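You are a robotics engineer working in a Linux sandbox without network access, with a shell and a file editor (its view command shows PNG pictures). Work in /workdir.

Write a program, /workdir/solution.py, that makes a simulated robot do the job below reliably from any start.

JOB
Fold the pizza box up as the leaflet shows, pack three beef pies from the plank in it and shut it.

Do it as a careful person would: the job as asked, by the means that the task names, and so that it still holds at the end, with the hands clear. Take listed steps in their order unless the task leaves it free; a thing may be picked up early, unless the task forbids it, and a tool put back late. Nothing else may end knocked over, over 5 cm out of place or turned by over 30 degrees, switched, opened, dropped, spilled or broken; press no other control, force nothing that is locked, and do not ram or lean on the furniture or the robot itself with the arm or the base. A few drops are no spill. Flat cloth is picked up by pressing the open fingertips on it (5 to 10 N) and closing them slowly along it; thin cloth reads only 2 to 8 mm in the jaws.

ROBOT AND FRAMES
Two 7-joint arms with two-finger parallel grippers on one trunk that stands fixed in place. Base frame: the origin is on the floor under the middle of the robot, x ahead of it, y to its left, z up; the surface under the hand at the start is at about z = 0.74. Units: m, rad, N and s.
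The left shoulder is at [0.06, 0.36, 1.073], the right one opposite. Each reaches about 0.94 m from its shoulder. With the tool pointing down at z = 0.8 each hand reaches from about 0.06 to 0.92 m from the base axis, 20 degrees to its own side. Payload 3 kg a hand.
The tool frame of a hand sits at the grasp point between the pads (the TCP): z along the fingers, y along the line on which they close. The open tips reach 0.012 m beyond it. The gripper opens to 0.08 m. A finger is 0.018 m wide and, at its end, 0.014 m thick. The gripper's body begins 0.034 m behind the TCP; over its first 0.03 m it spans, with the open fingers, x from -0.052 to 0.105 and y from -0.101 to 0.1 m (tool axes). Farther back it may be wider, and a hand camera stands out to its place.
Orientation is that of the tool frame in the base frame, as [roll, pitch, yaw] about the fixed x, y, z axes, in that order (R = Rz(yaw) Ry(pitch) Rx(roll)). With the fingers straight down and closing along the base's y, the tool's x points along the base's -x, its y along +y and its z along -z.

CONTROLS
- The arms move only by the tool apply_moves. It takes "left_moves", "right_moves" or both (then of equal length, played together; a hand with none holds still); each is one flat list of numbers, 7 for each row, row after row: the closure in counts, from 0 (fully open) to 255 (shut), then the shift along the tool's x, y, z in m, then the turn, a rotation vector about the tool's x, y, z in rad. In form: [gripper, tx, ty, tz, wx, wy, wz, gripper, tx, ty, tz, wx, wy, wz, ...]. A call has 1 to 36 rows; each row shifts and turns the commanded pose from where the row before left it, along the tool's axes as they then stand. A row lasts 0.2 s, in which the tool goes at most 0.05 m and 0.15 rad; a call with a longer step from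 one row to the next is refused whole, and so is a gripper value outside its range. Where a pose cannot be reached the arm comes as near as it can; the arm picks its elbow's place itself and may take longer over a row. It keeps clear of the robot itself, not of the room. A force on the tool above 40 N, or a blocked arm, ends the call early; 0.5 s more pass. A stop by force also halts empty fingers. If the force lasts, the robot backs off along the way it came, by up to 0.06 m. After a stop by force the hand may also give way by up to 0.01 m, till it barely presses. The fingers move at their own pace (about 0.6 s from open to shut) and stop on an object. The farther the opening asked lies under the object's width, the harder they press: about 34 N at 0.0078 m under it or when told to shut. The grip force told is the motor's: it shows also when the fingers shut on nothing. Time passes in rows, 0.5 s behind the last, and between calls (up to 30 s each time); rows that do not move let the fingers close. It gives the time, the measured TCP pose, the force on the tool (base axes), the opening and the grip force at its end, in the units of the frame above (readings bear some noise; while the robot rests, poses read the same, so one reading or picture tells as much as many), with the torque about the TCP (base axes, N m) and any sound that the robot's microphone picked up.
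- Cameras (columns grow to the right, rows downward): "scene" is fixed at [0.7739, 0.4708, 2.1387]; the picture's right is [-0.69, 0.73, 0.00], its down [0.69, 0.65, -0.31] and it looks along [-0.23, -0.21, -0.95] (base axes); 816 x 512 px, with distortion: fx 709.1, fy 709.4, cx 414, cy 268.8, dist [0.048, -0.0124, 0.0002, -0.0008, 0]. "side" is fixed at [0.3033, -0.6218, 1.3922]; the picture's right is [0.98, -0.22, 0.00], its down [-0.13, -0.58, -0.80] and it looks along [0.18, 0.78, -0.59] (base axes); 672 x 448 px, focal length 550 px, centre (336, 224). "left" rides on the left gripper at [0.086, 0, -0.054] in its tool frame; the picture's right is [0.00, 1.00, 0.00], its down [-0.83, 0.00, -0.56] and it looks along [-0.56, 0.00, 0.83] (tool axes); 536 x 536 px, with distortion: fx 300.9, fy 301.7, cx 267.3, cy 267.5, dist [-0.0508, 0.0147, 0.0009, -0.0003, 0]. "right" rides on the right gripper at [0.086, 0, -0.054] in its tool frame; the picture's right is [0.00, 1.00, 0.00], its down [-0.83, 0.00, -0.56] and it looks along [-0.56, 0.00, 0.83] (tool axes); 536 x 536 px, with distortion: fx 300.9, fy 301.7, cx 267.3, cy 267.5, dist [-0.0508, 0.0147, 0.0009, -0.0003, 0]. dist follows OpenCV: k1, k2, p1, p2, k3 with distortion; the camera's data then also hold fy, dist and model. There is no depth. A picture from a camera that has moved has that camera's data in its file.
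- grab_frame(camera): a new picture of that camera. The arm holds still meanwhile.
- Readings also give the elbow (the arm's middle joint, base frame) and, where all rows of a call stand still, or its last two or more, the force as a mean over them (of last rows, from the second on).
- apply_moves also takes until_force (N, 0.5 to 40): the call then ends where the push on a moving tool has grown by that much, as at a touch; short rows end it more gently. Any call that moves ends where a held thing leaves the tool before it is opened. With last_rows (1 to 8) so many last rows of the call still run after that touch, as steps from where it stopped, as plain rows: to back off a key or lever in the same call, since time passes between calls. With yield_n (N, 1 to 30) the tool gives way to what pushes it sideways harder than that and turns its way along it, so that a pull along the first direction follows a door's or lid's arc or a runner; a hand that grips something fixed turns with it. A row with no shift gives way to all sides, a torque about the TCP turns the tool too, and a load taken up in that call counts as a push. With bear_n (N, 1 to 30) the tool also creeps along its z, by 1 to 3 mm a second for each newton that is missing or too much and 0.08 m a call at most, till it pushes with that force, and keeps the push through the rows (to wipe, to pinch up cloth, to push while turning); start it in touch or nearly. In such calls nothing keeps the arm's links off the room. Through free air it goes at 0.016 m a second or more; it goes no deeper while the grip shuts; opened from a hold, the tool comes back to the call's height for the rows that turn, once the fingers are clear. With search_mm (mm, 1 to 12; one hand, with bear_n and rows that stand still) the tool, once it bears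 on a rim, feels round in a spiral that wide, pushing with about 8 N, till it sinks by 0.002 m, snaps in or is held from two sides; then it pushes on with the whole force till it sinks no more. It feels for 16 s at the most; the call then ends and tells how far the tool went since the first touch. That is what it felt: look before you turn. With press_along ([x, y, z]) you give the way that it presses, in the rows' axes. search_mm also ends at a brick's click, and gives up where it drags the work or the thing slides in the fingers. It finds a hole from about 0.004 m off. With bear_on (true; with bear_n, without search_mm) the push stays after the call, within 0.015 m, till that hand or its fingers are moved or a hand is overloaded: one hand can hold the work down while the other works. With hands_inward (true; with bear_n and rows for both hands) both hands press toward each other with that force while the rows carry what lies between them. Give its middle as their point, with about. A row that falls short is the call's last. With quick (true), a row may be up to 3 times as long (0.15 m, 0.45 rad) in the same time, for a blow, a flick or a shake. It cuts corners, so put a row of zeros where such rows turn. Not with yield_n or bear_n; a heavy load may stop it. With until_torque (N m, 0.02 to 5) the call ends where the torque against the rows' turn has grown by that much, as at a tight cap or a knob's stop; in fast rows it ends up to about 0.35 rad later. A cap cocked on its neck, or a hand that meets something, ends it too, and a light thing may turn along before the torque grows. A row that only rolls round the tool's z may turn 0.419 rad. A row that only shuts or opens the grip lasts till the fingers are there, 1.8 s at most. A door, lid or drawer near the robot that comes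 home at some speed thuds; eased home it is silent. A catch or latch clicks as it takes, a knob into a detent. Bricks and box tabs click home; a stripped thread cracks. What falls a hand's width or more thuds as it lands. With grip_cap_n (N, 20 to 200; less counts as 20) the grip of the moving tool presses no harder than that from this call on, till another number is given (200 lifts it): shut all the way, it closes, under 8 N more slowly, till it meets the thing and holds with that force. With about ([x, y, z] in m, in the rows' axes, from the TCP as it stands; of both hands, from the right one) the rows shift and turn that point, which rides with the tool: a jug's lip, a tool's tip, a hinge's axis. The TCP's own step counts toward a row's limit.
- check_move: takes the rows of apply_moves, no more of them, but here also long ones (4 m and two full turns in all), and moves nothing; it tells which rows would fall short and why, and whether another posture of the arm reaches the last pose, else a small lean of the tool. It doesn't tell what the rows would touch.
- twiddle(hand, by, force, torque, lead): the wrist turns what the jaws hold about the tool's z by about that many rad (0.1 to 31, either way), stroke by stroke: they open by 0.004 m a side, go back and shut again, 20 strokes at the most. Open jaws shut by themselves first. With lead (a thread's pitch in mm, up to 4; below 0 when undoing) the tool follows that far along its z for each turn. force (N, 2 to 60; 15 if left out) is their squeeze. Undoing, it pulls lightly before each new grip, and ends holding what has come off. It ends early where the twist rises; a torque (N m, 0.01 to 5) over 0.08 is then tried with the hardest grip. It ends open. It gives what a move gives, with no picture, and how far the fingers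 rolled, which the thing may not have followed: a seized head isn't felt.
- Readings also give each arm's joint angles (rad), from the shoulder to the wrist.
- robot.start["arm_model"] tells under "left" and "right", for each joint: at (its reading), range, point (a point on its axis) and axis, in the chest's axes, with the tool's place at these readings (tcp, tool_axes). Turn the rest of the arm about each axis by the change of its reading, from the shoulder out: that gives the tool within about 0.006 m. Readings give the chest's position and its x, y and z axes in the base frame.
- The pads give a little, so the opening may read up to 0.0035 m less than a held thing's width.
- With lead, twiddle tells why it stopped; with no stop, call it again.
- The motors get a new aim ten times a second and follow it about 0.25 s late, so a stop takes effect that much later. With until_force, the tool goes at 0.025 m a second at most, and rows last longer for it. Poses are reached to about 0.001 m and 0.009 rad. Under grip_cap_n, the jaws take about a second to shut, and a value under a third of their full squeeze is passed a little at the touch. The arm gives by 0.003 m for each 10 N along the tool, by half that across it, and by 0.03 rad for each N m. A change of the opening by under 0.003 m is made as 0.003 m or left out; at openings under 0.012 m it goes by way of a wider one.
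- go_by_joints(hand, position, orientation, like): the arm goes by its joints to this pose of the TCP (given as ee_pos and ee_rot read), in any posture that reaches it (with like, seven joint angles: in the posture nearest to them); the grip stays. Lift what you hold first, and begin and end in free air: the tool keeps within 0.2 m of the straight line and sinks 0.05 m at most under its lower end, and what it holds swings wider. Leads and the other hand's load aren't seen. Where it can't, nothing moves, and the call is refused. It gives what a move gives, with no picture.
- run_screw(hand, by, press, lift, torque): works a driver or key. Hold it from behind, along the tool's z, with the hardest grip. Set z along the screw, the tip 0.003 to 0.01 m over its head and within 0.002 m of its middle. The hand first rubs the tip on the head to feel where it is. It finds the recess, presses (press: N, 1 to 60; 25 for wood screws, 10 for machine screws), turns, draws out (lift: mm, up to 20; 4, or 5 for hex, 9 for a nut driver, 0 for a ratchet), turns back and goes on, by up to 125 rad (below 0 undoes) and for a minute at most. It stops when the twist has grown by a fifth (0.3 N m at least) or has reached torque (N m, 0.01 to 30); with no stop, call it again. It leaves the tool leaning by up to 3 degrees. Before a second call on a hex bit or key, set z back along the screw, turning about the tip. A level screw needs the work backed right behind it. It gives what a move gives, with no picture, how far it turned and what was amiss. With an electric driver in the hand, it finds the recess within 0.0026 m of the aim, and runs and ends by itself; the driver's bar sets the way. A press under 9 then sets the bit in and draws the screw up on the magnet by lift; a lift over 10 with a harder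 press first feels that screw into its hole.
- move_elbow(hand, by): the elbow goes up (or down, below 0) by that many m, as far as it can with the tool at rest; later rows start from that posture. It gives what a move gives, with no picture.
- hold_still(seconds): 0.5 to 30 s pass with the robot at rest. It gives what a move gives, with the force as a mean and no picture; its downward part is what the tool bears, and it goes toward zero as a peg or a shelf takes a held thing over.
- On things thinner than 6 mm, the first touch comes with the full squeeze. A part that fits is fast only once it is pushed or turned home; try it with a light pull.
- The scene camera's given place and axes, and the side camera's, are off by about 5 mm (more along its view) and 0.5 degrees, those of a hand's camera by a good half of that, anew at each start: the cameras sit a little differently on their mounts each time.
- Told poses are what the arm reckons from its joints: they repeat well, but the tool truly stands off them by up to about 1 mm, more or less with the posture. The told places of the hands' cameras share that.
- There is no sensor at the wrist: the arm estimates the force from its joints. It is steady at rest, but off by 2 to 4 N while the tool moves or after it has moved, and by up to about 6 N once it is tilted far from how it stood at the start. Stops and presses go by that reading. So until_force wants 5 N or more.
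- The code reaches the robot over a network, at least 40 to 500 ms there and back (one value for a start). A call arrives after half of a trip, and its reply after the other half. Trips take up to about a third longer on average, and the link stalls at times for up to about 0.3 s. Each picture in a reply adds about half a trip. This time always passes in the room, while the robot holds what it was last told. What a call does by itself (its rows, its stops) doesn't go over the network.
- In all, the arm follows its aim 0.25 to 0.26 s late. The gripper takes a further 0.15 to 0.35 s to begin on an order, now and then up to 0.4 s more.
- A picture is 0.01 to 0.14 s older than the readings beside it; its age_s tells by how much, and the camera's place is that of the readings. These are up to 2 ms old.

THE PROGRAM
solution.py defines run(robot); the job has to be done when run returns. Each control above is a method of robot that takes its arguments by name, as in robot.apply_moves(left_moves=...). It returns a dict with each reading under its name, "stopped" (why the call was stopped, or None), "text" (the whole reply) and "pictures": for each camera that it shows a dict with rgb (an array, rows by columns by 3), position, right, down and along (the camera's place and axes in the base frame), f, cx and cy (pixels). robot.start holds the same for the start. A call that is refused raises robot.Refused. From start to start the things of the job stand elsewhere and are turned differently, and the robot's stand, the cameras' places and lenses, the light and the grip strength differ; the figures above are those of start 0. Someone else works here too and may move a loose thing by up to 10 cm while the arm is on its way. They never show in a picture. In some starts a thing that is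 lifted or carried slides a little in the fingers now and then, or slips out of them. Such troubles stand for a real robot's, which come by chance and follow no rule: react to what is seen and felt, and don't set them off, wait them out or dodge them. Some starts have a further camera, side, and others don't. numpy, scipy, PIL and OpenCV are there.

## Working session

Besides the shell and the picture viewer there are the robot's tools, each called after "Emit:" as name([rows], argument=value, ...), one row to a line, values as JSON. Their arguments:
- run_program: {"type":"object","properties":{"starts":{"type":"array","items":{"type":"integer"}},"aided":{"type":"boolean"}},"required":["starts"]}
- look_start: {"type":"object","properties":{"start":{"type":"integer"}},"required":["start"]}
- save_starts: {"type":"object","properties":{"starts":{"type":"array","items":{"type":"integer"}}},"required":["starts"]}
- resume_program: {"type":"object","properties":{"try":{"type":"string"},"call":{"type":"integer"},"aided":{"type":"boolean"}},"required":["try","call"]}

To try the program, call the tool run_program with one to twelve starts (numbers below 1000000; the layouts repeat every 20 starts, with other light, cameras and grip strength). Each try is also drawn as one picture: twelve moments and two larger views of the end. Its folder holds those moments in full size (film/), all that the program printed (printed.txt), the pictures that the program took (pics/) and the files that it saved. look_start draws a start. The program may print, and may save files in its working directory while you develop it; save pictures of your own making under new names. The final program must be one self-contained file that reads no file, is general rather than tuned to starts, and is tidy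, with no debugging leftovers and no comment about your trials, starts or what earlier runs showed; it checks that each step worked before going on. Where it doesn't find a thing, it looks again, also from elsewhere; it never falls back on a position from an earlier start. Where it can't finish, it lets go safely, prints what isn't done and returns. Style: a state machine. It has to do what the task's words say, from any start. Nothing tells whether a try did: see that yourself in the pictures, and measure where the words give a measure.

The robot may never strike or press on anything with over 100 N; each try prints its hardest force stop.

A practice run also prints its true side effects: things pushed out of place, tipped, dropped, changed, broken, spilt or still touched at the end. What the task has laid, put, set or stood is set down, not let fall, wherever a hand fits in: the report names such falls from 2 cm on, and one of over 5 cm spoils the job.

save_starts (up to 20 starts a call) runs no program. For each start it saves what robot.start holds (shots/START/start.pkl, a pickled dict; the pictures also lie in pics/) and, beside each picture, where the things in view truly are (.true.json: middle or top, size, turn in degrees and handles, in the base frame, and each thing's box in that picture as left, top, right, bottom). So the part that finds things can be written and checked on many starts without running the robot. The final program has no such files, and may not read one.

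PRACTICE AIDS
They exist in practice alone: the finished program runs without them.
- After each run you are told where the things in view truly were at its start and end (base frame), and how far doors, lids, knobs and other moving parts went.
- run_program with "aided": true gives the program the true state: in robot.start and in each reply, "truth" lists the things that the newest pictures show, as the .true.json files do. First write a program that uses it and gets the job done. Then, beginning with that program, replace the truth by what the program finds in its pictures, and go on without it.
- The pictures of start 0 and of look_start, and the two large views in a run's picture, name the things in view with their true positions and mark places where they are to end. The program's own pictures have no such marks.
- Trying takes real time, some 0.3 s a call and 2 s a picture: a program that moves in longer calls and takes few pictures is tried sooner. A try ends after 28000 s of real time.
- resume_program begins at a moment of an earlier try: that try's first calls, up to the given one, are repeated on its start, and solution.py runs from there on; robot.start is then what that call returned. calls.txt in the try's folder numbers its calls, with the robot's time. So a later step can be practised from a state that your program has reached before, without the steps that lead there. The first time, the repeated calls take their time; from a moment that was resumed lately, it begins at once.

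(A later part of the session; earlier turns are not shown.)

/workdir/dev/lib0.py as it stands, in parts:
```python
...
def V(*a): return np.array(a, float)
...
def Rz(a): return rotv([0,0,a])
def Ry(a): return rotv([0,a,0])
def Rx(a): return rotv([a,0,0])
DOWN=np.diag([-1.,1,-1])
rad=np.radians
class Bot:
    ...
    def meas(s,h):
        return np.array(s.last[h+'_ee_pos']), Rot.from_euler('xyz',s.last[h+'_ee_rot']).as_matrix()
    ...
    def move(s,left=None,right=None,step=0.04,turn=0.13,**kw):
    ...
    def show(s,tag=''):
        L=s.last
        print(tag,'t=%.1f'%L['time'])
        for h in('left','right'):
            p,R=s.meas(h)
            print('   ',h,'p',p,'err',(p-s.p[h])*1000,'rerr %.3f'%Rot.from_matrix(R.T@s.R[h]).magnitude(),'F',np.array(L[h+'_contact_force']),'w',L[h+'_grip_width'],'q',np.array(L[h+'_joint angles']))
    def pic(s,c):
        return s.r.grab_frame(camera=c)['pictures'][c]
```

View /workdir/pics/leaf2.png

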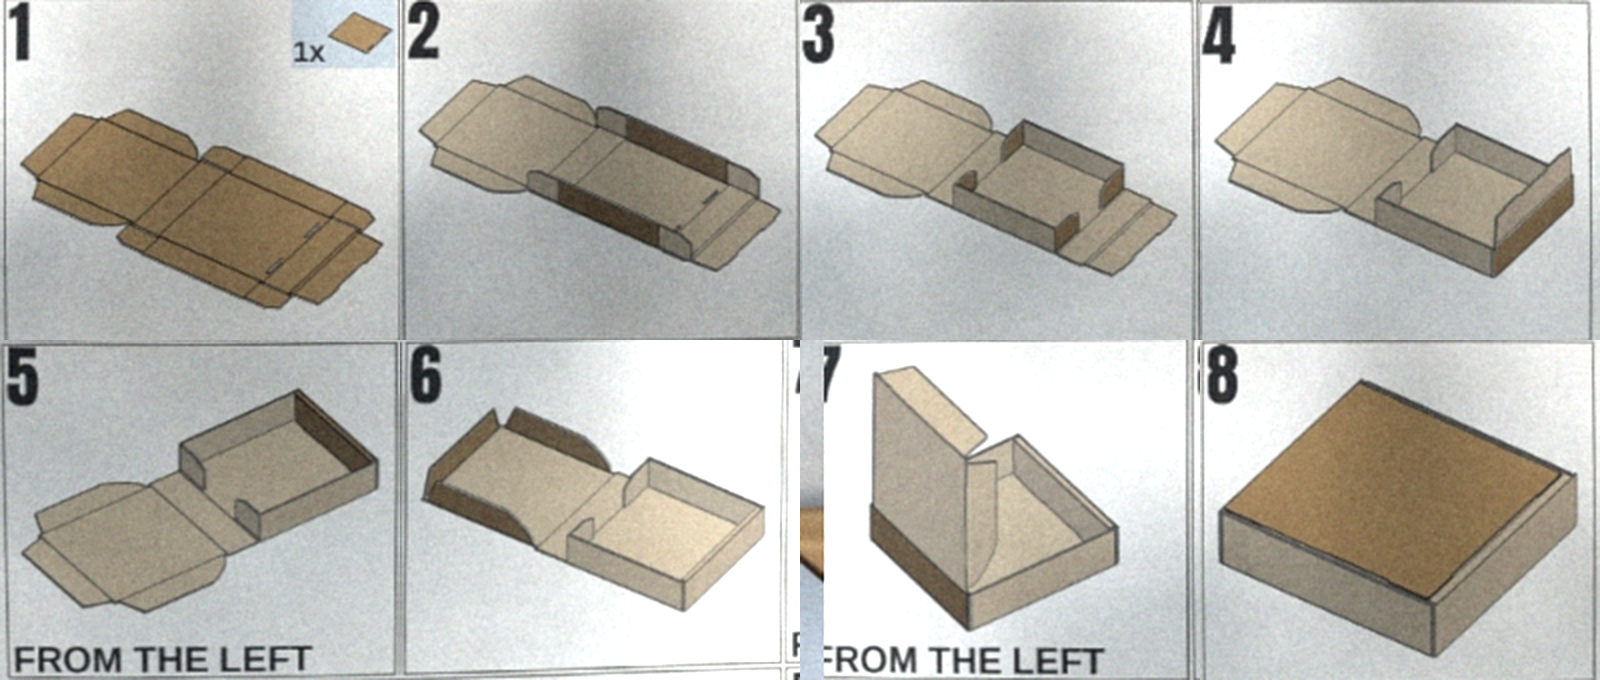

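View /workdir/runs/002_start0/film.png

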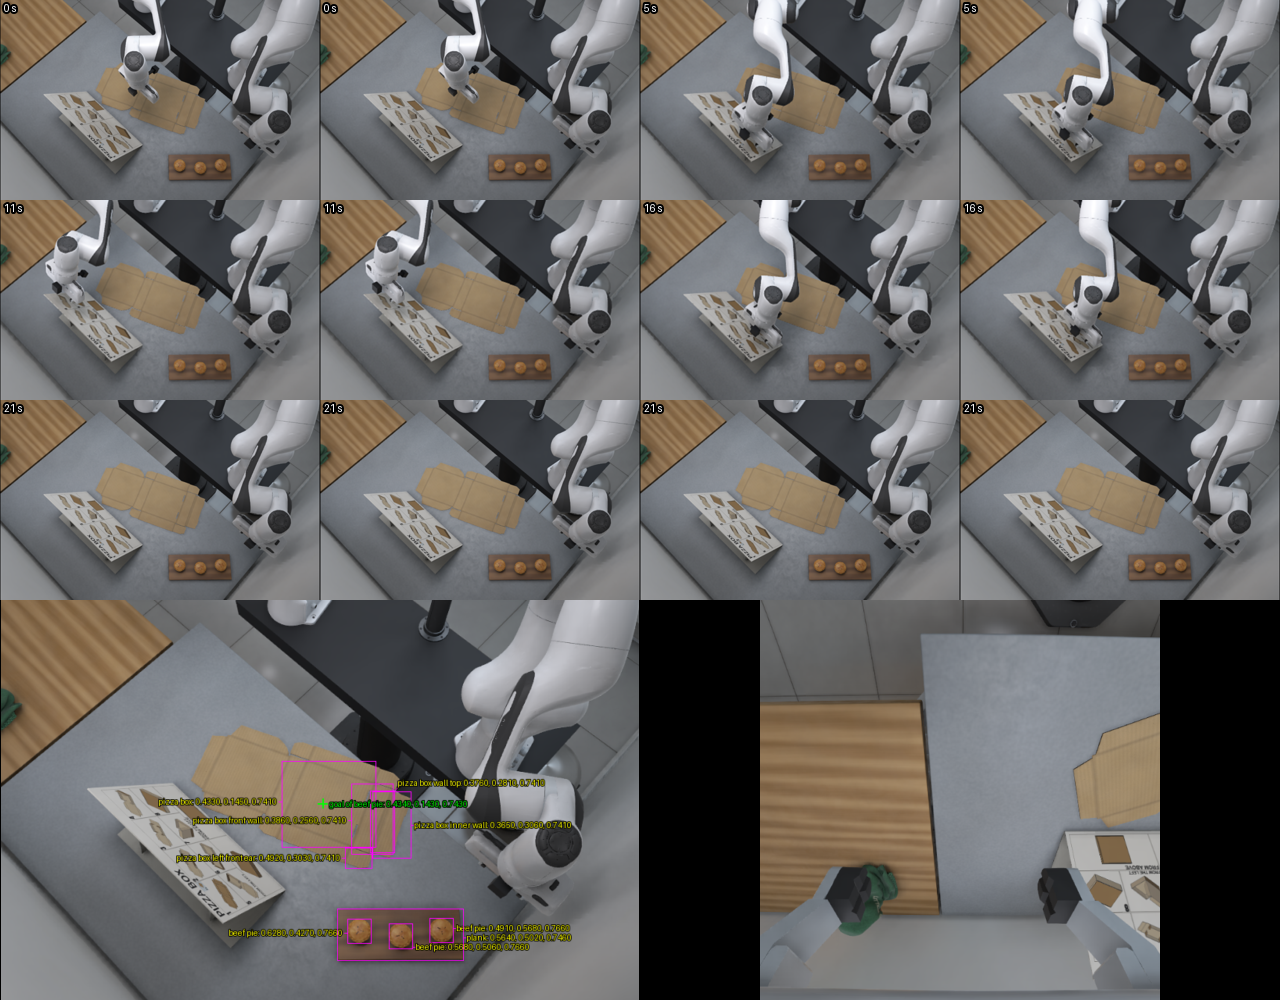

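```bash
cd /workdir; cat > dev/geo.py <<'E'
import json,glob,numpy as np,collections
np.set_printoptions(precision=1,suppress=True)
D=collections.defaultdict(list)
for s in range(20):
    T={}
    for f in glob.glob(f'shots/{s}/pics/*.true.json'):
        for t in json.load(open(f))['things']: T[t['name']]=t
    b=T['pizza box']; c=np.array(b['centre']); th=np.radians(b['yaw']+180)
    if 'pizza box lid' in T:
        d=c-T['pizza box lid']['centre']; th=np.arctan2(d[1],d[0])-np.pi/2
    R=np.array([[np.cos(th),-np.sin(th),0],[np.sin(th),np.cos(th),0],[0,0,1]])
    for n,t in T.items():
        if n.startswith('pizza'):
            for k in('centre','pivot','top'):
                if k in t: D[n,k].append(R.T@(np.array(t[k])-c))
            if 'handles' in t: D[n,'handle'].append(R.T@(np.array(t['handles'][0])-c))
            if 'axis' in t: D[n,'axis'].append(R.T@np.array(t['axis'])/1000)
    if 'plank' in T: print(s,T['plank']['centre'],T['plank']['size'],T['plank']['yaw'], 'plank in box frame',R.T@(np.array(T['plank']['centre'])-c)*1000)
for k in sorted(D): print(k,len(D[k]),np.mean(D[k],0)*1000)
E
python3 dev/geo.py; cd dev; cat > e2.py <<'E'
def run(robot):
    b=Bot(robot)
    c=V(0.448,0.072,0.741)
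    R=Ry(rad(34))@DOWN   # camera straight down
    print(R@V(-0.56,0,0.83))
    for y in(0.16,0.05,-0.1,-0.25):
      for x in (0.06,-0.06):
        cam=c+V(x,y,0.17)
        b.move(right=(cam-R@V(0.086,0,-0.054),R))
        b.pic('right')
    # look at own fingers from the other hand
    b.move(right=(V(0.42,-0.12,0.95),DOWN))
    Rl=Rx(-rad(60))@Rz(-rad(90))@DOWN
    b.move(left=(V(0.42,0.3,1.05),Rz(-rad(90))@DOWN))
    Rl=Rx(-rad(56))@Rz(-rad(90))@DOWN
    print(Rl@V(-0.56,0,0.83))
    b.move(left=(V(0.42,0.10,0.99)-Rl@V(0.086,0,-0.054),Rl)); b.show()
    b.pic('left')
    b.move(right=(None,None,255)); b.r.hold_still(seconds=1); b.pic('left');b.pic('right')
    b.move(right=(V(0.42,-0.16,0.95),None,255))
    b.move(right=(None,Rz(rad(90))@DOWN,255));b.move(right=(V(0.42,-0.06,0.95),None,255)); b.pic('left'); b.show()
    b.move(right=(None,None,0)); b.r.hold_still(seconds=1); b.pic('left'); b.pic('side')
E
cat lib0.py e2.py > ../solution.py
```

```text
2 [0.544, 0.62, 0.746] [0.12, 0.3, 0.012] -94.0 plank in box frame [-156.4  431.4    5. ]
3 [0.493, 0.365, 0.746] [0.12, 0.3, 0.012] 74.0 plank in box frame [ 91.9 289.    5. ]
4 [0.56, 0.335, 0.746] [0.12, 0.3, 0.012] 77.0 plank in box frame [109.8 263.9   5. ]
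5 [0.462, 0.336, 0.746] [0.12, 0.3, 0.012] -88.0 plank in box frame [-123.6  308.2    5. ]
6 [0.48, 0.498, 0.746] [0.12, 0.3, 0.012] 106.0 plank in box frame [  2.1 386.4   5. ]
7 [0.502, 0.372, 0.746] [0.12, 0.3, 0.012] 164.0 plank in box frame [182.6 402.6   5. ]
8 [0.524, 0.367, 0.746] [0.12, 0.3, 0.012] -151.0 plank in box frame [174.5 300.6   5. ]
9 [0.538, 0.329, 0.746] [0.12, 0.3, 0.012] -82.0 plank in box frame [168.3 312.6   5. ]
10 [0.581, 0.505, 0.746] [0.12, 0.3, 0.012] 86.0 plank in box frame [-71.9 301.6   5. ]
12 [0.45, 0.422, 0.746] [0.12, 0.3, 0.012] 69.0 plank in box frame [-59.9 376.5   5. ]
13 [0.439, 0.33, 0.746] [0.12, 0.3, 0.012] 80.0 plank in box frame [ -5.6 342.7   5. ]
14 [0.539, 0.418, 0.746] [0.12, 0.3, 0.012] -23.0 plank in box frame [-147.   368.1    5. ]
15 [0.441, 0.463, 0.746] [0.12, 0.3, 0.012] -44.0 plank in box frame [ 86.3 366.9   5. ]
16 [0.439, 0.421, 0.746] [0.12, 0.3, 0.012] -173.0 plank in box frame [ 63.3 384.2   5. ]
17 [0.451, 0.305, 0.746] [0.12, 0.3, 0.012] -101.0 plank in box frame [-21.5 301.    5. ]
18 [0.558, 0.458, 0.746] [0.12, 0.3, 0.012] -103.0 plank in box frame [-115.2  384.6    5. ]
19 [0.51, 0.298, 0.746] [0.12, 0.3, 0.012] 63.0 plank in box frame [ 78.3 321.5   5. ]
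('pizza box', 'centre') 20 [0. 0. 0.]
('pizza box back wall', 'axis') 20 [-1. -0.  0.]
('pizza box back wall', 'centre') 20 [   0.3 -120.8    0. ]
('pizza box back wall', 'pivot') 20 [  0.2 -96.6   0. ]
('pizza box front wall', 'axis') 17 [1. 0. 0.]
('pizza box front wall', 'centre') 17 [ -0.1 120.7   0. ]
('pizza box front wall', 'pivot') 17 [-0.1 96.6  0. ]
('pizza box inner wall', 'axis') 12 [1. 0. 0.]
('pizza box inner wall', 'centre') 12 [ -0.4 175.    0. ]
('pizza box inner wall', 'handle') 12 [ -0.2 190.6   0. ]
('pizza box inner wall', 'pivot') 12 [ -0.2 151.4   0. ]
('pizza box inside', 'top') 20 [ 0.2 -1.8  2. ]
('pizza box left back ear', 'axis') 20 [-1. -0.  0.]
('pizza box left back ear', 'centre') 20 [ 115.6 -120.2    0. ]
('pizza box left back ear', 'handle') 20 [ 106.1 -140.7    0. ]
('pizza box left back ear', 'pivot') 20 [116.4 -93.2   0. ]
('pizza box left front ear', 'axis') 15 [1. 0. 0.]
('pizza box left front ear', 'centre') 15 [115.3 122.6   0. ]
('pizza box left front ear', 'handle') 15 [105.6 145.3   0. ]
('pizza box left front ear', 'pivot') 15 [116.2  93.3   0. ]
('pizza box left lid wing', 'axis') 14 [ 0. -1.  0.]
('pizza box left lid wing', 'centre') 14 [ 106.  -239.5    0. ]
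('pizza box left lid wing', 'handle') 14 [ 119.1 -250.4    0. ]
('pizza box left lid wing', 'pivot') 14 [  87.1 -236.4    0. ]
('pizza box left side', 'axis') 20 [ 0. -1.  0.]
('pizza box left side', 'centre') 20 [115.8   0.    0. ]
('pizza box left side', 'pivot') 20 [91.6  0.   0. ]
('pizza box lid', 'axis') 13 [-1.  0.  0.]
('pizza box lid', 'centre') 13 [  -0.  -236.2    0. ]
('pizza box lid', 'pivot') 13 [   0.1 -144.8    0. ]
('pizza box lid flap', 'axis') 2 [-1. -0.  0.]
('pizza box lid flap', 'centre') 2 [  -0.4 -347.1    0. ]
('pizza box lid flap', 'handle') 2 [  -0.3 -359.2    0. ]
('pizza box lid flap', 'pivot') 2 [  -0.4 -328.     0. ]
('pizza box right back ear', 'axis') 13 [-1. -0.  0.]
('pizza box right back ear', 'centre') 13 [-115.3 -120.4    0. ]
('pizza box right back ear', 'handle') 13 [-111. -141.    0.]
('pizza box right back ear', 'pivot') 13 [-116.1  -93.4    0. ]
('pizza box right front ear', 'axis') 10 [1. 0. 0.]
('pizza box right front ear', 'centre') 10 [-115.8  122.5    0. ]
('pizza box right front ear', 'handle') 10 [-111.5  145.1    0. ]
('pizza box right front ear', 'pivot') 10 [-116.5   93.     0. ]
('pizza box right lid wing', 'axis') 6 [0. 1. 0.]
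('pizza box right lid wing', 'centre') 6 [-105.9 -239.2    0. ]
('pizza box right lid wing', 'handle') 6 [-119.  -250.2    0. ]
('pizza box right lid wing', 'pivot') 6 [ -87.1 -236.2    0. ]
('pizza box right side', 'axis') 17 [-0.  1.  0.]
('pizza box right side', 'centre') 17 [-115.5   -0.2    0. ]
('pizza box right side', 'pivot') 17 [-91.4  -0.2   0. ]
('pizza box wall top', 'axis') 15 [1. 0. 0.]
('pizza box wall top', 'centre') 15 [ -0.1 148.3   0. ]
('pizza box wall top', 'pivot') 15 [ -0.2 144.6   0. ]
```

Emit:
run_program(starts=[4], aided=true)

```text
start 4: the program ran to its end; ended at 39 s after 32 calls; force stops 0; side effects: none; picture: runs/003_start4/film.png
truly, at the start (base frame, m): pizza box middle [0.448, 0.072, 0.741], turned 180.0 degrees; beef pie middle [0.466, 0.363, 0.766], turned -23.0 degrees; pizza box inside top [0.448, 0.07, 0.743], turned 180.0 degrees; beef pie middle [0.656, 0.318, 0.766], turned -103.0 degrees; beef pie middle [0.558, 0.329, 0.766], turned -63.0 degrees; box leaflet middle [0.73, -0.061, 0.873], turned -86.0 degrees; pizza box left back ear middle [0.562, -0.049, 0.741], turned to 0.0 degrees (shut 90.0, open 0.0); pizza box left side middle [0.563, 0.071, 0.741], turned to 0.0 degrees (shut 90.0, open 0.0); pizza box back wall middle [0.447, -0.049, 0.741], turned to -0.0 degrees (shut 90.0, open 0.0); pizza box left lid wing middle [0.552, -0.168, 0.741], turned to 0.0 degrees (shut 90.0, open 0.0); pizza box left front ear middle [0.564, 0.193, 0.741], turned to -0.0 degrees (shut 90.0, open 0.0); pizza box lid middle [0.446, -0.164, 0.741], turned to 0.0 degrees (shut 90.0, open 0.0); pizza box front wall middle [0.449, 0.193, 0.741], turned to -0.0 degrees (shut 90.0, open 0.0); plank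 middle [0.56, 0.335, 0.746], turned 77.0 degrees; pizza box wall top middle [0.449, 0.22, 0.741], turned to -0.0 degrees (shut 90.0, open 0.0); pizza box inner wall middle [0.449, 0.247, 0.741], turned to 0.0 degrees (shut 90.0, open 0.0)
truly, at the end (base frame, m): pizza box middle [0.448, 0.072, 0.741], turned 180.0 degrees; beef pie middle [0.466, 0.363, 0.766], turned -23.0 degrees; pizza box inside top [0.448, 0.07, 0.743], turned 180.0 degrees; beef pie middle [0.656, 0.318, 0.766], turned -103.0 degrees; beef pie middle [0.558, 0.329, 0.766], turned -63.0 degrees; pizza box lid middle [0.446, -0.164, 0.741], turned to 0.0 degrees (shut 90.0, open 0.0); pizza box back wall middle [0.447, -0.049, 0.741], turned to -0.0 degrees (shut 90.0, open 0.0); pizza box right lid wing middle [0.34, -0.167, 0.741], turned to 0.0 degrees (shut 90.0, open 0.0); pizza box right back ear middle [0.331, -0.047, 0.741], turned to 0.0 degrees (shut 90.0, open 0.0); pizza box left lid wing middle [0.552, -0.168, 0.741], turned to 0.0 degrees (shut 90.0, open 0.0); pizza box left back ear middle [0.562, -0.049, 0.741], turned to 0.0 degrees (shut 90.0, open 0.0); pizza box lid flap middle [0.445, -0.275, 0.741], turned to 0.0 degrees (shut 90.0, open 0.0); pizza box right side middle [0.332, 0.073, 0.741], turned to 0.0 degrees (shut 90.0, open 0.0); pizza box left side middle [0.563, 0.071, 0.741], turned to 0.0 degrees (shut 90.0, open 0.0); box leaflet middle [0.73, -0.061, 0.873], turned -86.0 degrees; pizza box front wall middle [0.449, 0.193, 0.741], turned to -0.0 degrees (shut 90.0, open 0.0)
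truly, parts that move: pizza box left back ear turns from 90 (shut) to 0 (open) degrees: 0 at the start, 0 to 0 on the way, 0 at the end; pizza box left side turns from 90 (shut) to 0 (open) degrees: 0 at the start, 0 to 0 on the way, 0 at the end; pizza box back wall turns from 90 (shut) to 0 (open) degrees: -0 at the start, -0 to -0 on the way, -0 at the end; pizza box left lid wing turns from 90 (shut) to 0 (open) degrees: 0 at the start, 0 to 0 on the way, 0 at the end; pizza box left front ear turns from 90 (shut) to 0 (open) degrees: -0 at the start, -0 to -0 on the way, -0 at the end; pizza box lid turns from 90 (shut) to 0 (open) degrees: 0 at the start, 0 to 0 on the way, 0 at the end; pizza box front wall turns from 90 (shut) to 0 (open) degrees: -0 at the start, -0 to -0 on the way, -0 at the end; pizza box wall top turns from 90 (shut) to 0 (open) degrees: -0 at the start, -0 to -0 on the way, -0 at the end
[ 0.0001  0.     -1.0012]
[ 0.     -1.0012  0.0001]
 t=23.3
    left p [0.4196 0.0081 1.0316] err [-0.4     0.9586  0.4992] rerr 0.004 F [ 2.3  1.5 -1.2] w 0.08 q [ 1.026 -0.204 -0.379  2.546  1.452  0.663 -2.114]
    right p [ 0.4136 -0.1708  0.9699] err [ -6.4 -50.8  19.9] rerr 0.129 F [1.8 0.1 1. ] w 0.08 q [ 0.281 -0.344  0.241  2.752  0.033  0.611  0.487]
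 t=34.2
    left p [0.42   0.0071 1.0316] err [ 0.     -0.0414  0.4992] rerr 0.002 F [1.2 1.8 0.3] w 0.08 q [ 1.025 -0.202 -0.379  2.545  1.454  0.667 -2.115]
    right p [ 0.4143 -0.112   0.97  ] err [ -5.7 -52.   20. ] rerr 0.133 F [2.2 0.4 1.9] w 0.0 q [ 0.606 -0.234  0.023  2.651 -0.126  0.621 -0.845]
```

```bash
cd /workdir; cat > dev/mont.py <<'E'
import sys,glob
from PIL import Image, ImageDraw
def mont(fs,out,cols=3,scale=1.0):
    ims=[Image.open(f).convert('RGB') for f in fs]
    ims=[i.resize((int(i.width*scale),int(i.height*scale)),Image.LANCZOS) for i in ims]
    w=max(i.width for i in ims);h=max(i.height for i in ims)
    W=Image.new('RGB',(w*min(cols,len(ims)),h*((len(ims)+cols-1)//cols)))
    for k,(i,f) in enumerate(zip(ims,fs)):
        ImageDraw.Draw(i).text((3,3),f.split('/')[-1],fill=(255,255,0))
        W.paste(i,((k%cols)*w,(k//cols)*h))
    W.save(out)
if __name__=='__main__':
    mont(sys.argv[4:],sys.argv[1],int(sys.argv[2]),float(sys.argv[3]))
E
ls runs/003_start4/pics/*.png; cd runs/003_start4/pics; python3 /workdir/dev/mont.py /workdir/pics/m.png 3 1 $(ls *.png | tail -6); cd /workdir
cat > dev/cam.py <<'E'
import numpy as np, cv2, json
def load(f):
    c=json.load(open(f.replace('.png','.json'))); c['rgb']=cv2.imread(f)[:,:,::-1].copy(); return c
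def proj(c,P):
    P=np.asarray(P,float); d=P-np.array(c['position'])
    z=d@np.array(c['along']); x=d@np.array(c['right'])/z; y=d@np.array(c['down'])/z
    k1,k2,p1,p2,k3=c.get('dist',[0]*5); r2=x*x+y*y; k=1+k1*r2+k2*r2**2+k3*r2**3
    xd=x*k+2*p1*x*y+p2*(r2+2*x*x); yd=y*k+p1*(r2+2*y*y)+2*p2*x*y
    return np.stack([c['f']*xd+c['cx'],c.get('fy',c['f'])*yd+c['cy']],-1)
def ortho(c,org,th,ur,vr,res,z):
    u=np.arange(ur[1],ur[0],-res); v=np.arange(vr[1],vr[0],-res)
    U,Vv=np.meshgrid(u,v,indexing='ij')
    P=np.stack([org[0]+U*np.cos(th)-Vv*np.sin(th),org[1]+U*np.sin(th)+Vv*np.cos(th),U*0+z],-1)
    m=proj(c,P).astype(np.float32)
    return cv2.remap(c['rgb'],m[...,0],m[...,1],cv2.INTER_CUBIC),m
E
python3 - <<'E'
import sys; sys.path.insert(0,'/workdir/dev')
from cam import *
import glob
fs=sorted(glob.glob('/workdir/runs/003_start4/pics/*right.png'))[1:9]
best=None
for f in fs:
    c=load(f); o,m=ortho(c,(0.4477,0.0718),np.radians(-0.4),(-0.16,0.16),(-0.39,0.22),0.0004,0.743)
    d=np.hypot(m[...,0]-268,m[...,1]-200); d[(m[...,1]>355)|(m[...,0]<0)|(m[...,0]>535)|(m[...,1]<0)]=1e9
    if best is None: best=o;bd=d
    else: k=d<bd; best[k]=o[k]; bd=np.minimum(d,bd)
best=np.clip(best*1.2,0,255).astype(np.uint8)
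cv2.imwrite('/workdir/pics/ortho.png',best[:,:,::-1])
E
```

```text
runs/003_start4/pics/000_left.png
runs/003_start4/pics/000_right.png
runs/003_start4/pics/000_scene.png
runs/003_start4/pics/000_side.png
runs/003_start4/pics/002_right.png
runs/003_start4/pics/004_right.png
runs/003_start4/pics/007_right.png
runs/003_start4/pics/009_right.png
runs/003_start4/pics/011_right.png
runs/003_start4/pics/014_right.png
runs/003_start4/pics/016_right.png
runs/003_start4/pics/018_right.png
runs/003_start4/pics/024_left.png
runs/003_start4/pics/027_left.png
runs/003_start4/pics/028_right.png
runs/003_start4/pics/034_left.png
runs/003_start4/pics/037_left.png
runs/003_start4/pics/038_side.png
```

View /workdir/pics/m.png

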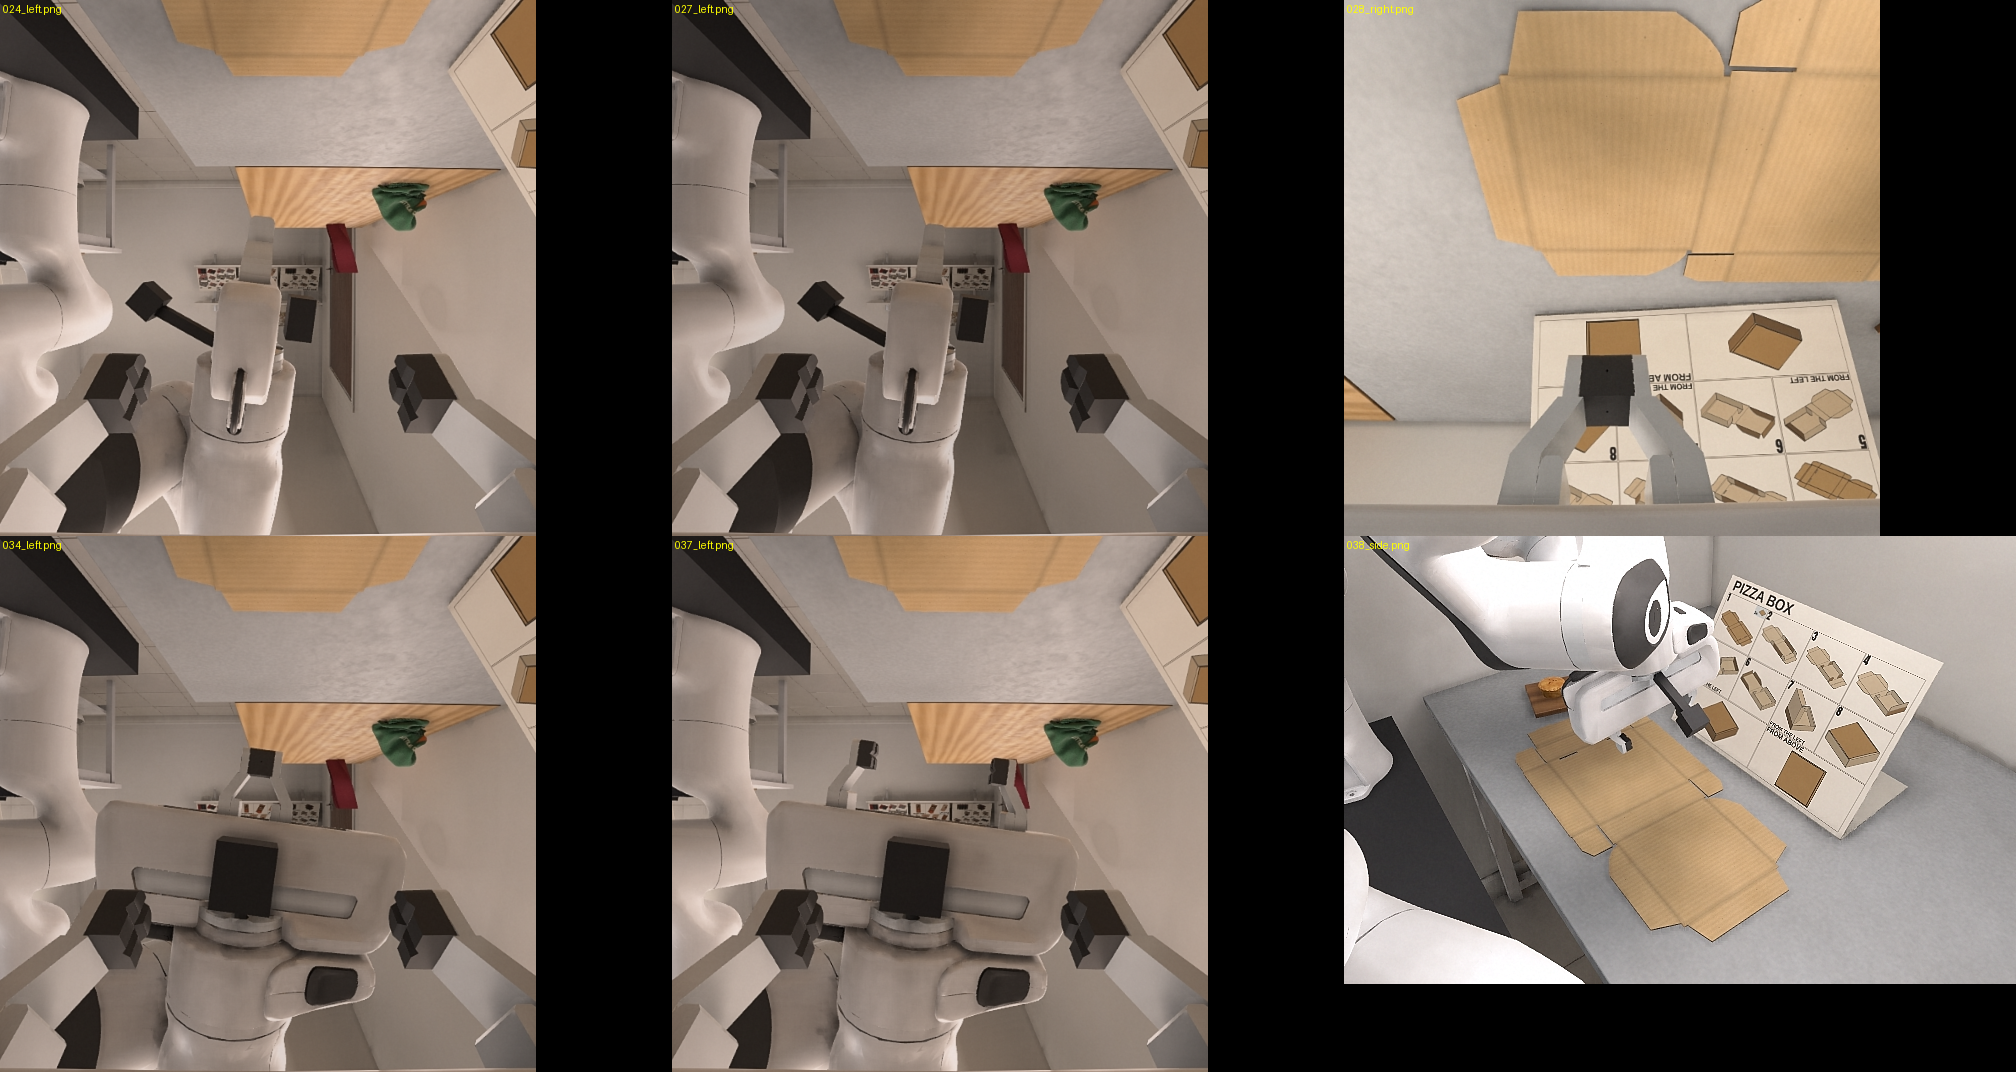

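View /workdir/pics/ortho.png

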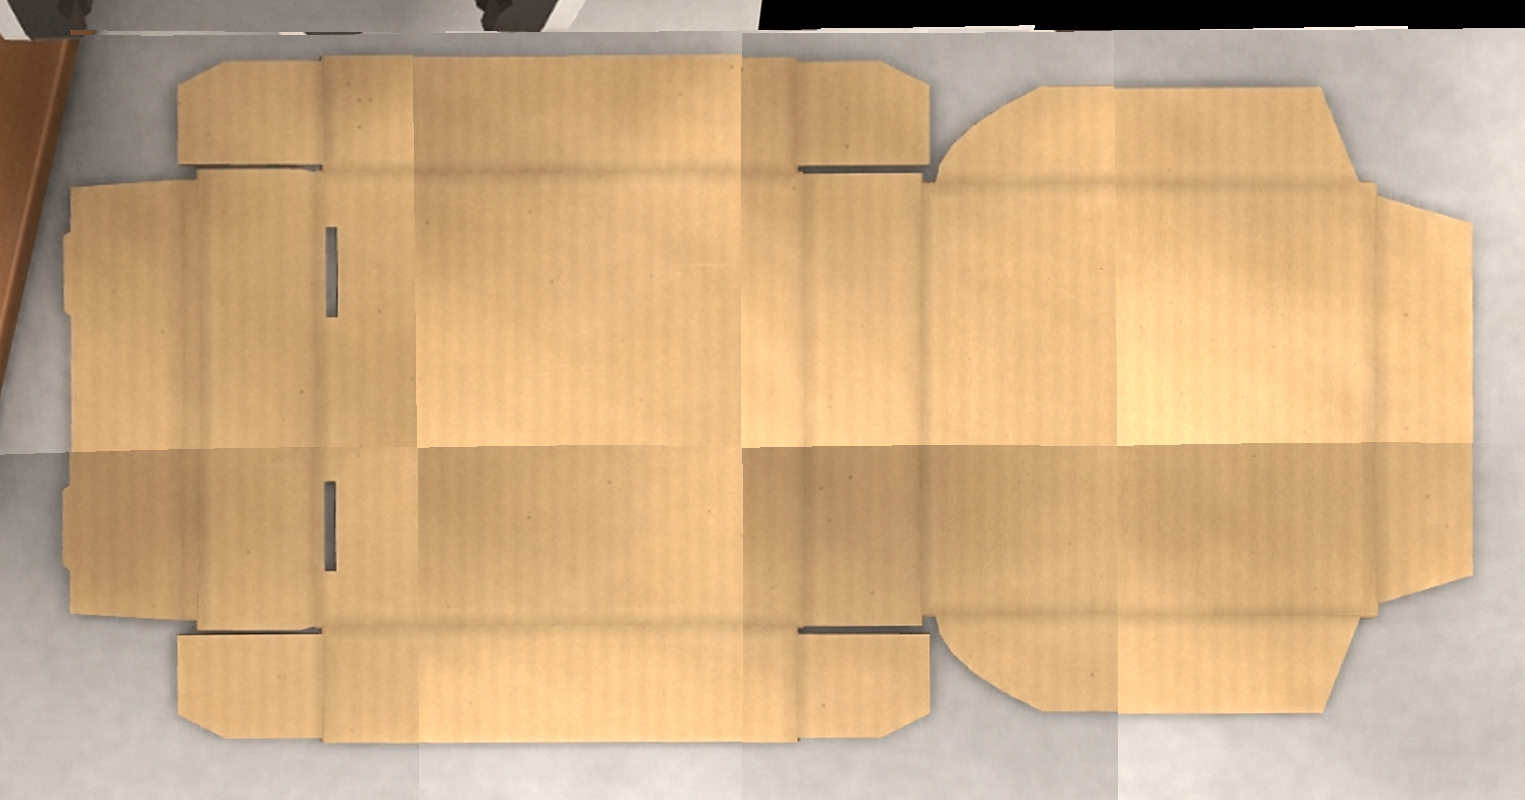

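```bash
cd /workdir/dev; cat >> lib0.py <<'E'
    def truth(s,cam='scene',pr=True):
        r=s.r.grab_frame(camera=cam); T={t['name'].replace('pizza box ',''):t for t in r.get('truth',[])}
        if pr: print('   TRUTH',{k:(t['now'] if 'now' in t else (t.get('centre'),t.get('yaw'),t.get('tilt'))) for k,t in T.items() if 'now' in t or k=='pizza box'})
        return T
    def brief(s,h,tag=''):
        L=s.last;p,R=s.meas(h)
        print(tag,h,'t=%.1f'%L['time'],'p',p,'err',((p-s.p[h])*1000).round(1),'F',np.array(L[h+'_contact_force']),'w',L[h+'_grip_width'],L['stopped'] or '', *[l for l in L['text'].split('\n') if l.split(':')[0] not in L])
E
cat > e3.py <<'E'
def run(robot):
    b=Bot(robot)
    c=V(0.462,-0.012,0.740); th=rad(3); B=Rz(th)
    W=lambda u,v,z: c+B@V(u,v,z)/1000
    Rr=B@Rz(rad(90))@DOWN   # camera stick toward -v
    Rl=B@Rz(rad(-90))@DOWN  # camera stick toward +v
    print(robot.check_move(right_moves=[0,0,0,0.5,0,0,0]))
    b.move(right=(W(0,-70,100),Rr,0),left=(W(-130,250,200),Rl,0)); b.show()
    b.move(right=(W(0,-70,22),)); b.brief('right')
    b.move(right=(W(0,-70,8),),until_force=6,step=0.002); b.brief('right','touch'); print(b.last['text'])
    b.move(right=[(None,)]*5,bear_n=20,bear_on=True); b.brief('right','bear'); print(b.last['text'])
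    # left: open, outer finger beyond the near edge
    b.move(left=(W(-139-6+40,70,100),)); b.show()
    b.move(left=(W(-139-6+40,70,22),)); b.show()
    b.truth('side'); b.pic('left')
    b.move(left=(W(-139-6+40,70,8),),until_force=6,step=0.002); b.brief('left','touch')
    b.move(left=(b.p['left']+V(0,0,0.01),))
    # closed, beyond the edge
    b.move(left=(W(-139-14-6,70,22),None,255)); b.brief('left')
    b.move(left=(W(-139-14-6,70,8),),until_force=6,step=0.002); b.brief('left','touch table')
    z0=(b.p['left'][2]-0.74)*1000
    b.move(left=(W(-139-14-6,70,z0+1.0),)); b.brief('left')
    b.move(left=(W(-139-14+6,70,z0+1.0),),until_force=6,step=0.002); b.brief('left','touch edge')
    p=b.p['left'].copy(); b.truth('left')
    for a in (2,5,10,15,20,30,40):
        b.move(left=(p+B@V(0.0005+0.048*(1-np.cos(rad(a))),0,0.048*np.sin(rad(a))),),step=0.002); b.brief('left',str(a)); b.truth('left')
    b.move(left=(b.p['left']+B@V(-0.03,0,0),)); b.truth('left'); b.truth('side');b.show()
E
cat lib0.py e3.py > ../solution.py
```

```text
(no output)
```

Emit:
run_program(starts=[13], aided=true)

```text
start 13: the program ran to its end; ended at 29 s after 33 calls; force stops 0; side effects: pz box is still touched; picture: runs/004_start13/film.png
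truly, at the start (base frame, m): pizza box middle [0.462, -0.012, 0.741], turned -177.0 degrees; beef pie middle [0.536, 0.318, 0.766], turned -100.0 degrees; pizza box inside top [0.462, -0.014, 0.743], turned -177.0 degrees; beef pie middle [0.344, 0.354, 0.766], turned -20.0 degrees; beef pie middle [0.438, 0.324, 0.766], turned -60.0 degrees; plank middle [0.439, 0.33, 0.746], turned 80.0 degrees; pizza box right side middle [0.347, -0.018, 0.741], turned to 0.0 degrees (shut 90.0, open 0.0); pizza box back wall middle [0.468, -0.133, 0.741], turned to -0.0 degrees (shut 90.0, open 0.0); pizza box right back ear middle [0.353, -0.138, 0.741], turned to 0.0 degrees (shut 90.0, open 0.0); pizza box front wall middle [0.456, 0.108, 0.741], turned to -0.0 degrees (shut 90.0, open 0.0); pizza box right front ear middle [0.341, 0.104, 0.741], turned to -0.0 degrees (shut 90.0, open 0.0); pizza box left side middle [0.578, -0.007, 0.741], turned to 0.0 degrees (shut 90.0, open 0.0); pizza box wall top middle [0.455, 0.136, 0.741], turned to -0.0 degrees (shut 90.0, open 0.0); pizza box left back ear middle [0.584, -0.127, 0.741], turned to 0.0 degrees (shut 90.0, open 0.0); pizza box inner wall middle [0.453, 0.162, 0.741], turned to 0.0 degrees (shut 90.0, open 0.0); pizza box lid middle [0.474, -0.248, 0.741], turned to 0.0 degrees (shut 90.0, open 0.0)
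truly, at the end (base frame, m): pizza box middle [0.465, -0.012, 0.741], turned -177.0 degrees; beef pie middle [0.536, 0.318, 0.766], turned -100.0 degrees; pizza box inside top [0.465, -0.013, 0.743], turned -177.0 degrees; beef pie middle [0.344, 0.354, 0.766], turned -20.0 degrees; beef pie middle [0.438, 0.324, 0.766], turned -60.0 degrees; pizza box back wall middle [0.47, -0.132, 0.741], turned to 0.1 degrees (shut 90.0, open 0.0); pizza box right front ear middle [0.343, 0.105, 0.742], turned to 0.0 degrees (shut 90.0, open 0.0); pizza box right side middle [0.349, -0.017, 0.742], turned to 0.4 degrees (shut 90.0, open 0.0); pizza box right back ear middle [0.355, -0.137, 0.742], turned to 0.1 degrees (shut 90.0, open 0.0); pizza box left back ear middle [0.585, -0.126, 0.742], turned to 0.1 degrees (shut 90.0, open 0.0); pizza box left side middle [0.58, -0.006, 0.742], turned to 0.1 degrees (shut 90.0, open 0.0); pizza box lid middle [0.475, -0.248, 0.742], turned to -0.1 degrees (shut 90.0, open 0.0); pizza box front wall middle [0.459, 0.109, 0.742], turned to -0.0 degrees (shut 90.0, open 0.0); pizza box wall top middle [0.458, 0.136, 0.742], turned to -0.0 degrees (shut 90.0, open 0.0); pizza box right lid wing middle [0.37, -0.256, 0.741], turned to 0.0 degrees (shut 90.0, open 0.0); pizza box left lid wing middle [0.581, -0.246, 0.742], turned to -0.0 degrees (shut 90.0, open 0.0)
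truly, parts that move: pizza box right side turns from 90 (shut) to 0 (open) degrees: 0 at the start, 0 to 0.4 on the way, 0.4 at the end; pizza box back wall turns from 90 (shut) to 0 (open) degrees: -0 at the start, -0 to 0.1 on the way, 0.1 at the end; pizza box right back ear turns from 90 (shut) to 0 (open) degrees: 0 at the start, 0 to 0.1 on the way, 0.1 at the end; pizza box front wall turns from 90 (shut) to 0 (open) degrees: -0 at the start, -0 to -0 on the way, -0 at the end; pizza box right front ear turns from 90 (shut) to 0 (open) degrees: -0 at the start, -0 to -0 on the way, 0 at the end; pizza box left side turns from 90 (shut) to 0 (open) degrees: 0 at the start, 0 to 0.1 on the way, 0.1 at the end; pizza box wall top turns from 90 (shut) to 0 (open) degrees: -0 at the start, -0 to -0 on the way, -0 at the end; pizza box left back ear turns from 90 (shut) to 0 (open) degrees: 0 at the start, 0 to 0.1 on the way, 0.1 at the end
e': 0.4, 'right back ear': 0.1, 'left back ear': 0.1, 'left side': 0.1, 'front wall': -0.0, 'lid': -0.1, 'wall top': -0.0, 'inner wall': -0.0, 'right lid wing': 0.0}
15 left t=23.3 p [0.3097 0.0499 0.7659] err [ 0.3 -1.1  0.6] F [-2.4 -2.2 -2. ] w 0.0 
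   TRUTH {'pizza box': ([0.465, -0.012, 0.741], -177.0, 0), 'back wall': 0.1, 'right front ear': 0.0, 'right side': 0.4, 'right back ear': 0.1, 'left back ear': 0.1, 'left side': 0.1, 'front wall': -0.0, 'lid': -0.1, 'wall top': -0.0, 'inner wall': -0.0, 'right lid wing': 0.0}
20 left t=24.6 p [0.3111 0.0506 0.7699] err [ 0.4 -0.5  0.6] F [-1.8 -1.7 -1.1] w 0.0 
   TRUTH {'pizza box': ([0.465, -0.012, 0.741], -177.0, 0), 'back wall': 0.1, 'right front ear': 0.0, 'right side': 0.4, 'right back ear': 0.1, 'left back ear': 0.1, 'left side': 0.1, 'front wall': -0.0, 'lid': -0.1, 'wall top': -0.0, 'inner wall': -0.0, 'right lid wing': 0.0}
30 left t=26.2 p [0.3143 0.0502 0.7767] err [ 0.1 -1.1 -0.2] F [-1.5 -1.1 -0.9] w 0.0 
   TRUTH {'pizza box': ([0.465, -0.012, 0.741], -177.0, 0), 'back wall': 0.1, 'right front ear': 0.0, 'right side': 0.4, 'right back ear': 0.1, 'left back ear': 0.1, 'left side': 0.1, 'front wall': -0.0, 'lid': -0.1, 'wall top': -0.0, 'inner wall': -0.0, 'right lid wing': 0.0}
40 left t=27.9 p [0.3189 0.0503 0.7843] err [-0.1 -1.2  0.5] F [-1.9 -1.1 -1.1] w 0.0 
   TRUTH {'pizza box': ([0.465, -0.012, 0.741], -177.0, 0), 'back wall': 0.1, 'right front ear': 0.0, 'right side': 0.4, 'right back ear': 0.1, 'left back ear': 0.1, 'left side': 0.1, 'front wall': -0.0, 'lid': -0.1, 'wall top': -0.0, 'inner wall': -0.0, 'right lid wing': 0.0}
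   TRUTH {'pizza box': ([0.465, -0.012, 0.741], -177.0, 0), 'back wall': 0.1, 'right front ear': 0.0, 'right side': 0.4, 'right back ear': 0.1, 'left back ear': 0.1, 'left side': 0.1, 'lid': -0.1, 'front wall': -0.0, 'wall top': -0.0, 'right lid wing': 0.0, 'left lid wing': -0.0}
   TRUTH {'pizza box': ([0.465, -0.012, 0.741], -177.0, 0), 'back wall': 0.1, 'right front ear': 0.0, 'right side': 0.4, 'right back ear': 0.1, 'left back ear': 0.1, 'left side': 0.1, 'lid': -0.1, 'front wall': -0.0, 'wall top': -0.0, 'right lid wing': 0.0, 'left lid wing': -0.0}
 t=28.7
    left p [0.2893 0.0494 0.7845] err [ 0.2451 -0.5438  0.7462] rerr 0.013 F [-1.5 -2.2 -0.4] w 0.0 q [ 0.703  0.258  0.166  2.731 -0.284  0.161 -0.374]
    right p [ 0.4675 -0.0806  0.755 ] err [ 2.   1.  -0.2] rerr 0.006 F [-1.7 -2.  19.5] w 0.0799 q [ 0.534  0.503  0.051  2.37  -0.084  0.269 -0.96 ]
```

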